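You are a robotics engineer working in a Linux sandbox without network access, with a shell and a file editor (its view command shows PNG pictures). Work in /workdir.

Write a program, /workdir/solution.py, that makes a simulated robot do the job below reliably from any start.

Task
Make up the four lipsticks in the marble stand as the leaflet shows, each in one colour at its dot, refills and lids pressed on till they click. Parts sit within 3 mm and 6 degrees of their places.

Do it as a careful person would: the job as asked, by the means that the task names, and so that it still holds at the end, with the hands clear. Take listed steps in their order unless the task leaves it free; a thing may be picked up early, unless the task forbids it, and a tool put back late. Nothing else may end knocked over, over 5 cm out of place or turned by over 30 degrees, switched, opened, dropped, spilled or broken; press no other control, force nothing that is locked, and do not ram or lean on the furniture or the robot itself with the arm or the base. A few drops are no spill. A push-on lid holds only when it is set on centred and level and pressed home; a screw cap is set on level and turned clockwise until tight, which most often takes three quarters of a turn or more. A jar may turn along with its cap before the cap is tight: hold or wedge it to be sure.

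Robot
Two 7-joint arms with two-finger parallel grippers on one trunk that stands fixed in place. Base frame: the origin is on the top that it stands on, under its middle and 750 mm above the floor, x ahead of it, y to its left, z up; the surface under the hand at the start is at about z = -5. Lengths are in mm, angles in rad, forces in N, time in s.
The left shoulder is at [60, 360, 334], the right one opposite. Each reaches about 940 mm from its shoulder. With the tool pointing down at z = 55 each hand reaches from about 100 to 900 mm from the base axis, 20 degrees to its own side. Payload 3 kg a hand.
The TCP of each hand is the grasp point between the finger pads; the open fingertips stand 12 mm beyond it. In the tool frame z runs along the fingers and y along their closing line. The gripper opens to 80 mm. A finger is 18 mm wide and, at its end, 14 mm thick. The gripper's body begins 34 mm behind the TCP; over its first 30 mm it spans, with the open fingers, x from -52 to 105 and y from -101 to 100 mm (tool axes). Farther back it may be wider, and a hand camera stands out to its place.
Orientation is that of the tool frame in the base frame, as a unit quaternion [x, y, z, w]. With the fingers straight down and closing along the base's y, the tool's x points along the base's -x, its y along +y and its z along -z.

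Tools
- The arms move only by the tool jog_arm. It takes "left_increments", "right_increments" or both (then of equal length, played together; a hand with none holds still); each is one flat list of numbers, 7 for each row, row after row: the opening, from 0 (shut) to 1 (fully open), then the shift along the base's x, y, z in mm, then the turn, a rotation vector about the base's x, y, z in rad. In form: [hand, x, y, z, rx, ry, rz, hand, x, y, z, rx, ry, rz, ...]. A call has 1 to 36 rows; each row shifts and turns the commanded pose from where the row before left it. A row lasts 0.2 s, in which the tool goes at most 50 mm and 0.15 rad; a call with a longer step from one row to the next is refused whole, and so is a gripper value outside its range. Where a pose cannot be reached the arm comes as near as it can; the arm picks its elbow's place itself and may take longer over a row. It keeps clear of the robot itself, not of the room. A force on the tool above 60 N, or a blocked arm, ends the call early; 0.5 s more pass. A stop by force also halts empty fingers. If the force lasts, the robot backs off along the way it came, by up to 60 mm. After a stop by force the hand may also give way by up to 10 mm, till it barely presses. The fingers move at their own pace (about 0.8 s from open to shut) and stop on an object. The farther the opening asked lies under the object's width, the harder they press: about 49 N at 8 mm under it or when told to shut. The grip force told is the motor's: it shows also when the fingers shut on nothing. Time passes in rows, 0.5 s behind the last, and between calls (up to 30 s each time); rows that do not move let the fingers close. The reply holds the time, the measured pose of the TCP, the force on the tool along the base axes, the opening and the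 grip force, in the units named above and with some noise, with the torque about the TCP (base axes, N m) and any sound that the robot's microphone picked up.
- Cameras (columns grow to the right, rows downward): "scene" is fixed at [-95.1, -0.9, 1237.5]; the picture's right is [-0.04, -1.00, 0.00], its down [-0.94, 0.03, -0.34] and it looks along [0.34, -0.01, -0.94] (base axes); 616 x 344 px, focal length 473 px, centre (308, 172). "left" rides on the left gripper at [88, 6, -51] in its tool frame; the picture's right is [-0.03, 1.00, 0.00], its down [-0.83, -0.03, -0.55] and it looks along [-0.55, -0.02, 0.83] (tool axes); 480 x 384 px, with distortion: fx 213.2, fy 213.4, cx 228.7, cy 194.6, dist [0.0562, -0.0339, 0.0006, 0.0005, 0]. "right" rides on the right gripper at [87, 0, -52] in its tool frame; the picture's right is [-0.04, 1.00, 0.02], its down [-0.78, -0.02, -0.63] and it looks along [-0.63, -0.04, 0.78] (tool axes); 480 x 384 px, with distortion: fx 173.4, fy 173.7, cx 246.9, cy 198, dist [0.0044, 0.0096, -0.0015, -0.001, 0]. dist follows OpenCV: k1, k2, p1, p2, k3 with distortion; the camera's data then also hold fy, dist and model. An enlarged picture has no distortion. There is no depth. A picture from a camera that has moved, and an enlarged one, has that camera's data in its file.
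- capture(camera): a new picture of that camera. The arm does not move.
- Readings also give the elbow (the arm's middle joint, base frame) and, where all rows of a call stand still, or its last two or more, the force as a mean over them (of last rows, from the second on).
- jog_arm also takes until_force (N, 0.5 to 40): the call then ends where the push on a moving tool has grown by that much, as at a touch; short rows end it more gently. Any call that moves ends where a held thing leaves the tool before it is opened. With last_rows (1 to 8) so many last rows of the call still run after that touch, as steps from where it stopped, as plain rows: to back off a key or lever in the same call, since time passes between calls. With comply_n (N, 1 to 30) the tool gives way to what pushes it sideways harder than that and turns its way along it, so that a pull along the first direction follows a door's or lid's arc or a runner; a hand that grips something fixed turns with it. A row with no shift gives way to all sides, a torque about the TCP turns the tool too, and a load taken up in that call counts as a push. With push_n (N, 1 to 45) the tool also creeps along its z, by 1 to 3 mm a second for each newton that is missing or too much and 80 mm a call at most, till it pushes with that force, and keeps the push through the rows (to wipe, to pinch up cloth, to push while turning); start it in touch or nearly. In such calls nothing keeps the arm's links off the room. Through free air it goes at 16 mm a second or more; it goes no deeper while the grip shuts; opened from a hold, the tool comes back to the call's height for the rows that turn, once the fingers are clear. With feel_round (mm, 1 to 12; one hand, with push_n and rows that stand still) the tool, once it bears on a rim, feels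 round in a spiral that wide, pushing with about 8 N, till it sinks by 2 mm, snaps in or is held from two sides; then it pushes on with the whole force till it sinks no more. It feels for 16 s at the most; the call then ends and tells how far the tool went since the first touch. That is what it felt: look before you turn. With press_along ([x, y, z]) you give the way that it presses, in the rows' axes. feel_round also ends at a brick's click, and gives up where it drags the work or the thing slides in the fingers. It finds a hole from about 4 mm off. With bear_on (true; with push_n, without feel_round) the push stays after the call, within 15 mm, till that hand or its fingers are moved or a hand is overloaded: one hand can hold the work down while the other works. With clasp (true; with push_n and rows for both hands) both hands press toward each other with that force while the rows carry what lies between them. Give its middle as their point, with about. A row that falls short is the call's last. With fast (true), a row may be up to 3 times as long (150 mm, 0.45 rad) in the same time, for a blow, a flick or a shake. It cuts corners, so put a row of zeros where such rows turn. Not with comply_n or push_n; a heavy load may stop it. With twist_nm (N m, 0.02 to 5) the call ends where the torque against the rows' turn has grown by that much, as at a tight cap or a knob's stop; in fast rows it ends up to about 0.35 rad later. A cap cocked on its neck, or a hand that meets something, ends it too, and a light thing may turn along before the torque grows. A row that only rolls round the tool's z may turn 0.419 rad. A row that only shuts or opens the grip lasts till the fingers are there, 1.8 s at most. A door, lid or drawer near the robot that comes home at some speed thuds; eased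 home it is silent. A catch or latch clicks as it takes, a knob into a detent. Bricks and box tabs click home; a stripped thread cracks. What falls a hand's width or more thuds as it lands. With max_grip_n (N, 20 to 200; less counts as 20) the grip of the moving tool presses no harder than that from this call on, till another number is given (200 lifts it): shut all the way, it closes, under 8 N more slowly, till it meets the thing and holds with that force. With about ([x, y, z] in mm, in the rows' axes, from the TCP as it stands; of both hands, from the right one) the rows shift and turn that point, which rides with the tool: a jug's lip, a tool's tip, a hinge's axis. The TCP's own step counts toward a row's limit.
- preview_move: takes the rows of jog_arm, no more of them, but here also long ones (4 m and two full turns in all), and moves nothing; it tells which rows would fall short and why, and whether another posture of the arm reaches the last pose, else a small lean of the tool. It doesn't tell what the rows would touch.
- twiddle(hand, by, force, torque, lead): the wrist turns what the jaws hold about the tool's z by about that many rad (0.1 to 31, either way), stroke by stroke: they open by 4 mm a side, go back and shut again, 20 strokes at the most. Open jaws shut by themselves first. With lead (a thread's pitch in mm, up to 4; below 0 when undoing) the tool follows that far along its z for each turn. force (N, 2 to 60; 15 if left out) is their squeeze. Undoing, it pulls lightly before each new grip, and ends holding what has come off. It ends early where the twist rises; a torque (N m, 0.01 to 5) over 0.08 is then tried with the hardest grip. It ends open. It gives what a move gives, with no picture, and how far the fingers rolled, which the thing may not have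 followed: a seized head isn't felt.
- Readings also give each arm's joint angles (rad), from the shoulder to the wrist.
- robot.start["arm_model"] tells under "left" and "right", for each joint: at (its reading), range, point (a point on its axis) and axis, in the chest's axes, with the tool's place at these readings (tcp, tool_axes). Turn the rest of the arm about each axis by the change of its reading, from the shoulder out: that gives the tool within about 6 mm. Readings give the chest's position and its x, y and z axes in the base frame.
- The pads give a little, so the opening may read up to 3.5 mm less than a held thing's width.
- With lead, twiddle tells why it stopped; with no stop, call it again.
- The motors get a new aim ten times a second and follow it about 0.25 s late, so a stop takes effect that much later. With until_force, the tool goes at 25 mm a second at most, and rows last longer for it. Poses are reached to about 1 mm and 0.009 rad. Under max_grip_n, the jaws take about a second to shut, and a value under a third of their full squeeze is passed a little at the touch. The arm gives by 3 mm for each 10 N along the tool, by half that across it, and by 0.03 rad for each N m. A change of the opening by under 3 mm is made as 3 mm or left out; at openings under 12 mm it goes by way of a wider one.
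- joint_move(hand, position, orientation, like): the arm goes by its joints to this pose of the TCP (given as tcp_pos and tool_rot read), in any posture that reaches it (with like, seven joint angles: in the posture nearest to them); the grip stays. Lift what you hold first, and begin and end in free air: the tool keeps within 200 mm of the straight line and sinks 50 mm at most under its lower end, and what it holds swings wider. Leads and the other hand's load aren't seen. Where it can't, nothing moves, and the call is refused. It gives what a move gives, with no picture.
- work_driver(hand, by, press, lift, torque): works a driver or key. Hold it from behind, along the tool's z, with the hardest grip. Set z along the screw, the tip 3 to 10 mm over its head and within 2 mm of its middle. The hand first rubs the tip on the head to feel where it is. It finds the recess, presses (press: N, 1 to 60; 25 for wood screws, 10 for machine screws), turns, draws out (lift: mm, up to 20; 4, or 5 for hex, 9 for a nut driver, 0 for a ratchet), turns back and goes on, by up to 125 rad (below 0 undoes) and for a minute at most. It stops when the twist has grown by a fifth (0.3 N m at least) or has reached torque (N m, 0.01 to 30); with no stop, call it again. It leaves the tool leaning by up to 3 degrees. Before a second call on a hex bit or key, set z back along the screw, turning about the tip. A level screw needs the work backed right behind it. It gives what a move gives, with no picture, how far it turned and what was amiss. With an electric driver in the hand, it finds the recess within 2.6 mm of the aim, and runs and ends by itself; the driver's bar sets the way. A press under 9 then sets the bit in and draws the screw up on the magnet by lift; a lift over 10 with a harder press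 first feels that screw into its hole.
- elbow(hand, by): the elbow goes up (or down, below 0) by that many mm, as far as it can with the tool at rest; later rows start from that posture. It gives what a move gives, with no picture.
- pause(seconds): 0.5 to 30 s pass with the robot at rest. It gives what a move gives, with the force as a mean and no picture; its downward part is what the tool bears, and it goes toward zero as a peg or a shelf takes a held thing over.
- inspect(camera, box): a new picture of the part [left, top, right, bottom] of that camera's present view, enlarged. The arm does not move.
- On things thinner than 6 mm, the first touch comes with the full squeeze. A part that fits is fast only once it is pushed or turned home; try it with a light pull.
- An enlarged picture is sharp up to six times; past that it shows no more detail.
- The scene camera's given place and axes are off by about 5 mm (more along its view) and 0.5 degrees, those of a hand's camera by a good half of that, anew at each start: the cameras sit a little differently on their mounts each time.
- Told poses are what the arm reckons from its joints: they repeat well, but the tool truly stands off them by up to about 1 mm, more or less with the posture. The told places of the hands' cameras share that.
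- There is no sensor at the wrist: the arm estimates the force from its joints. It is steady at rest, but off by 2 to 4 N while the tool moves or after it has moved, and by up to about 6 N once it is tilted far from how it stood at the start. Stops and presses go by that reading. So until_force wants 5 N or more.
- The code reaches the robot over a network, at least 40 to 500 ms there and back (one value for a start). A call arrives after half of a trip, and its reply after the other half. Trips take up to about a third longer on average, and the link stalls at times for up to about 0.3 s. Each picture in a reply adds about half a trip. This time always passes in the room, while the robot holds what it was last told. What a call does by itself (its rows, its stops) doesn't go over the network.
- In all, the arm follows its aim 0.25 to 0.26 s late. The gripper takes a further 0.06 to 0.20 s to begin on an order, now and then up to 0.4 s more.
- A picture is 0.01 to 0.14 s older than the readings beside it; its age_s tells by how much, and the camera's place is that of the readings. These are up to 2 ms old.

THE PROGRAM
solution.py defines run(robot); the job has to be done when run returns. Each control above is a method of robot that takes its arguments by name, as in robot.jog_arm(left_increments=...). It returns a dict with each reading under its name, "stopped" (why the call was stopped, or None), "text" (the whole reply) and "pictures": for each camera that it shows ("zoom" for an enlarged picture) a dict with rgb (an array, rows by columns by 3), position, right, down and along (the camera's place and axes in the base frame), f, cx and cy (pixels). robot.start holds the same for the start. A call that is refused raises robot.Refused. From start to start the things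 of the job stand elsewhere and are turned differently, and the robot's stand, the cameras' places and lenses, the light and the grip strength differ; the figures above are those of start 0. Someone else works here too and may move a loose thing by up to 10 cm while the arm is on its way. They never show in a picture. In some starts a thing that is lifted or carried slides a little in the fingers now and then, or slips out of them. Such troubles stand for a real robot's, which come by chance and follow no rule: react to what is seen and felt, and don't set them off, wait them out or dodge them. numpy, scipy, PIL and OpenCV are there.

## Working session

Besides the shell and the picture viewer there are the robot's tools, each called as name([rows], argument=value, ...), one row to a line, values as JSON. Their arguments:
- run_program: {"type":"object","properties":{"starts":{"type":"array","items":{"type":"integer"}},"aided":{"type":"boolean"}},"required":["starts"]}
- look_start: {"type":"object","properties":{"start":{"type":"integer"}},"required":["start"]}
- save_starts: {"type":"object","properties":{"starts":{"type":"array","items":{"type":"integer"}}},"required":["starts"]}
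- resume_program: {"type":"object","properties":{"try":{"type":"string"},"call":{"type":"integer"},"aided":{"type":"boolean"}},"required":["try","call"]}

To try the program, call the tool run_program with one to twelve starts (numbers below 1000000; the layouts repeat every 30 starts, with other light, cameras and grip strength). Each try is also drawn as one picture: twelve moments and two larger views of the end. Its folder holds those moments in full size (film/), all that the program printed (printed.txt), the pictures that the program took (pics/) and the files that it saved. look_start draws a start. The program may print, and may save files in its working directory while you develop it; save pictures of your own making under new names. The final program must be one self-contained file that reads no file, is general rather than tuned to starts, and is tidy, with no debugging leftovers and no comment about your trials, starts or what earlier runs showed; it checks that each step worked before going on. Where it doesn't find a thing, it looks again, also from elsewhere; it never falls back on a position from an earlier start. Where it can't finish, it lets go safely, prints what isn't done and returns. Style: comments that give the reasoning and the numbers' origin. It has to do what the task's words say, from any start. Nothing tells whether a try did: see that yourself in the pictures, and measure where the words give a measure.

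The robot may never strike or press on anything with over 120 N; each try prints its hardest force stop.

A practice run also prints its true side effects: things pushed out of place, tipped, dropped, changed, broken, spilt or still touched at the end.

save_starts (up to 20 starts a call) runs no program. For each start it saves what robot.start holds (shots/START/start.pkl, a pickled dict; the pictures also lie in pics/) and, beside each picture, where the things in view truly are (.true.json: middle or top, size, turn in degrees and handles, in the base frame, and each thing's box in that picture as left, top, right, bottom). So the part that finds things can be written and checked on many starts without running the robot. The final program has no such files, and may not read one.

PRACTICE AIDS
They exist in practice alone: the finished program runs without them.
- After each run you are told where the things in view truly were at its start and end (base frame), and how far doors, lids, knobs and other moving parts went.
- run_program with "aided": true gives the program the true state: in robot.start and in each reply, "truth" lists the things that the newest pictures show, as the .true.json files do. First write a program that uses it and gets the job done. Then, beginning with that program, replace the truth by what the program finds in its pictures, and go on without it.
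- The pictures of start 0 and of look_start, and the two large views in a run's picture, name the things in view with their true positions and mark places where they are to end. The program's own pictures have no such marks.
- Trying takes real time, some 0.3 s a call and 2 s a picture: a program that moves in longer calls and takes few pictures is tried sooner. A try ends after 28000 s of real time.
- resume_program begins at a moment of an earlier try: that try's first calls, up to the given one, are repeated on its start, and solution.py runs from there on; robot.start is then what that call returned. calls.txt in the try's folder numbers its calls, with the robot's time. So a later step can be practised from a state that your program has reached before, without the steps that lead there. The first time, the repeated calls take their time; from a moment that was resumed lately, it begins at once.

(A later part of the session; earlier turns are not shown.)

View /workdir/dev/a.png

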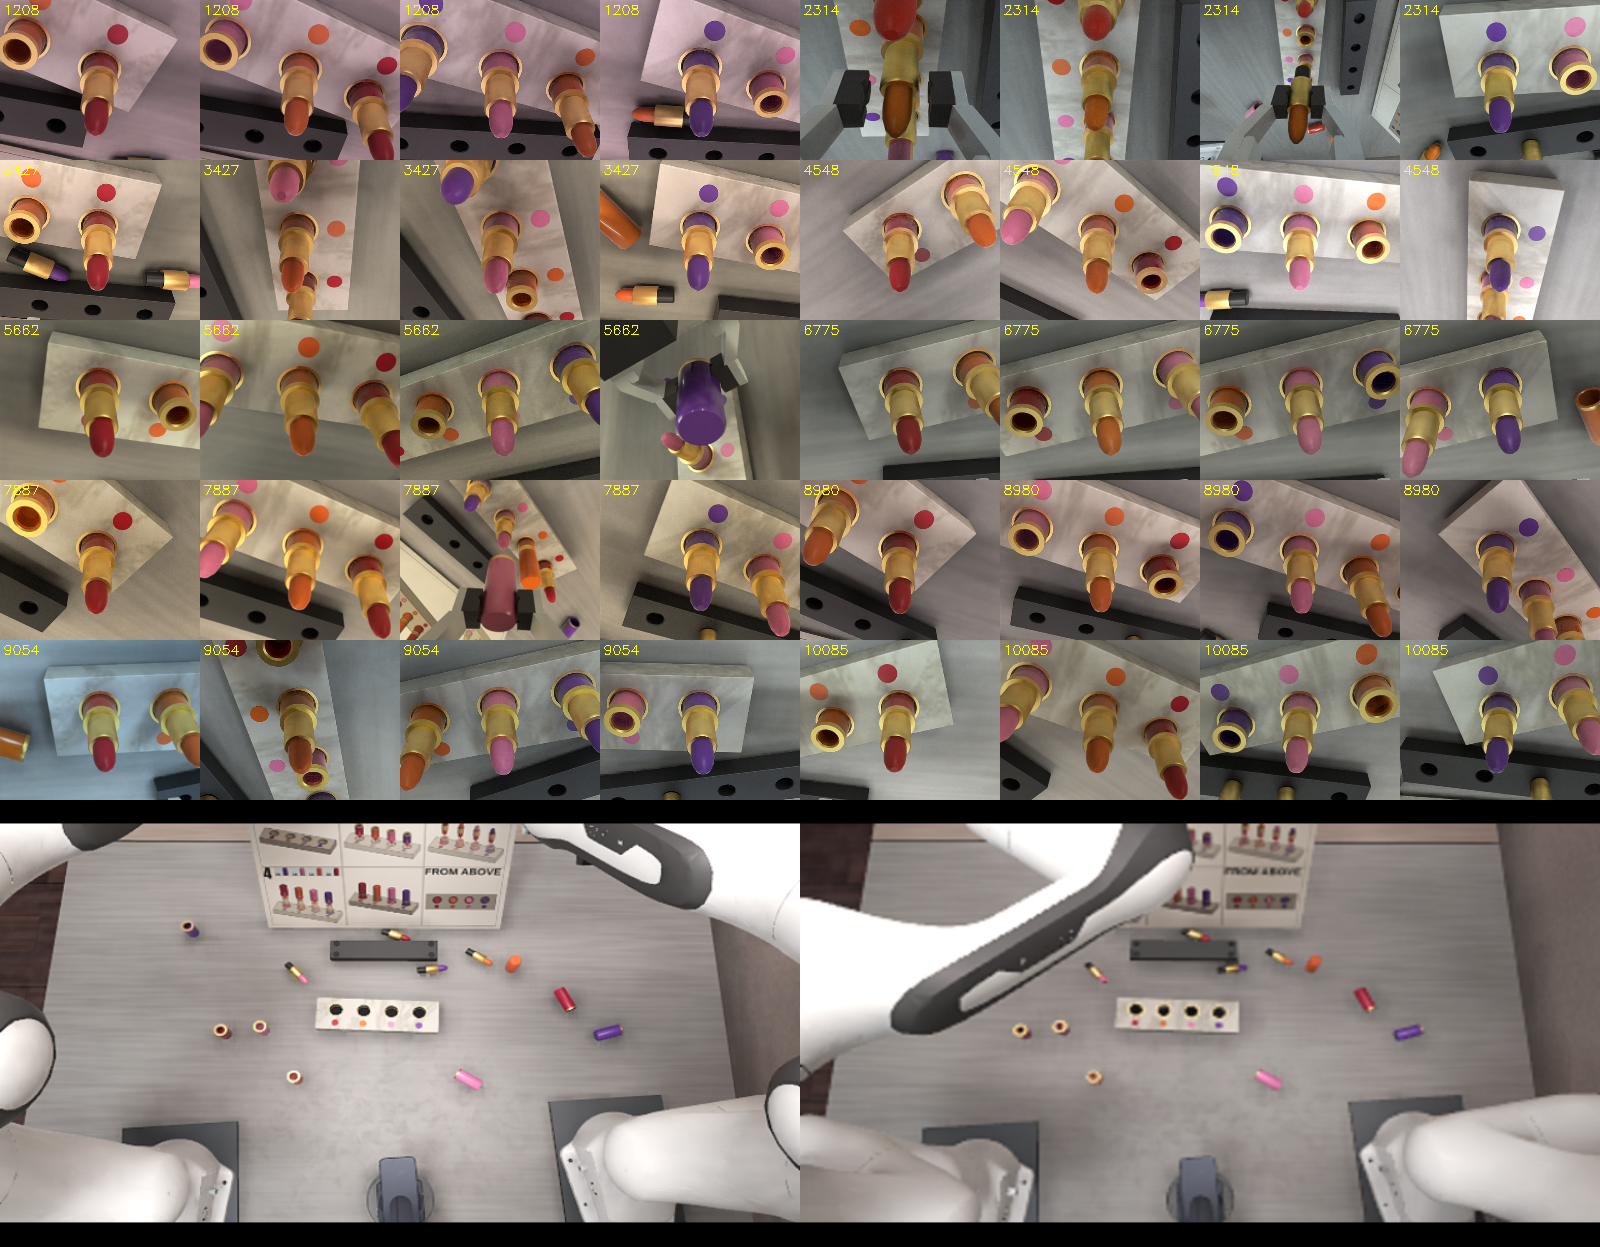

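```bash
cd /workdir && cmp solution.py runs/057_start10085/solution.py && echo "identical to the tested program" && md5sum solution.py && cat runs/057_*/printed.txt | sed -E 's/(red|orange|pink|purple) (case|refill|lid)/part/; s/(left|right) //' | sort | uniq -c
```

```text
identical to the tested program
e609552114673f460cee6e55c67ce90e  solution.py
     10 All four lipsticks are made up.
      2 Setback: the hand did not get hold of the part.
      8 Setback: the part has slipped out of the hand.
      2 Setback: the part is not where it was.
```

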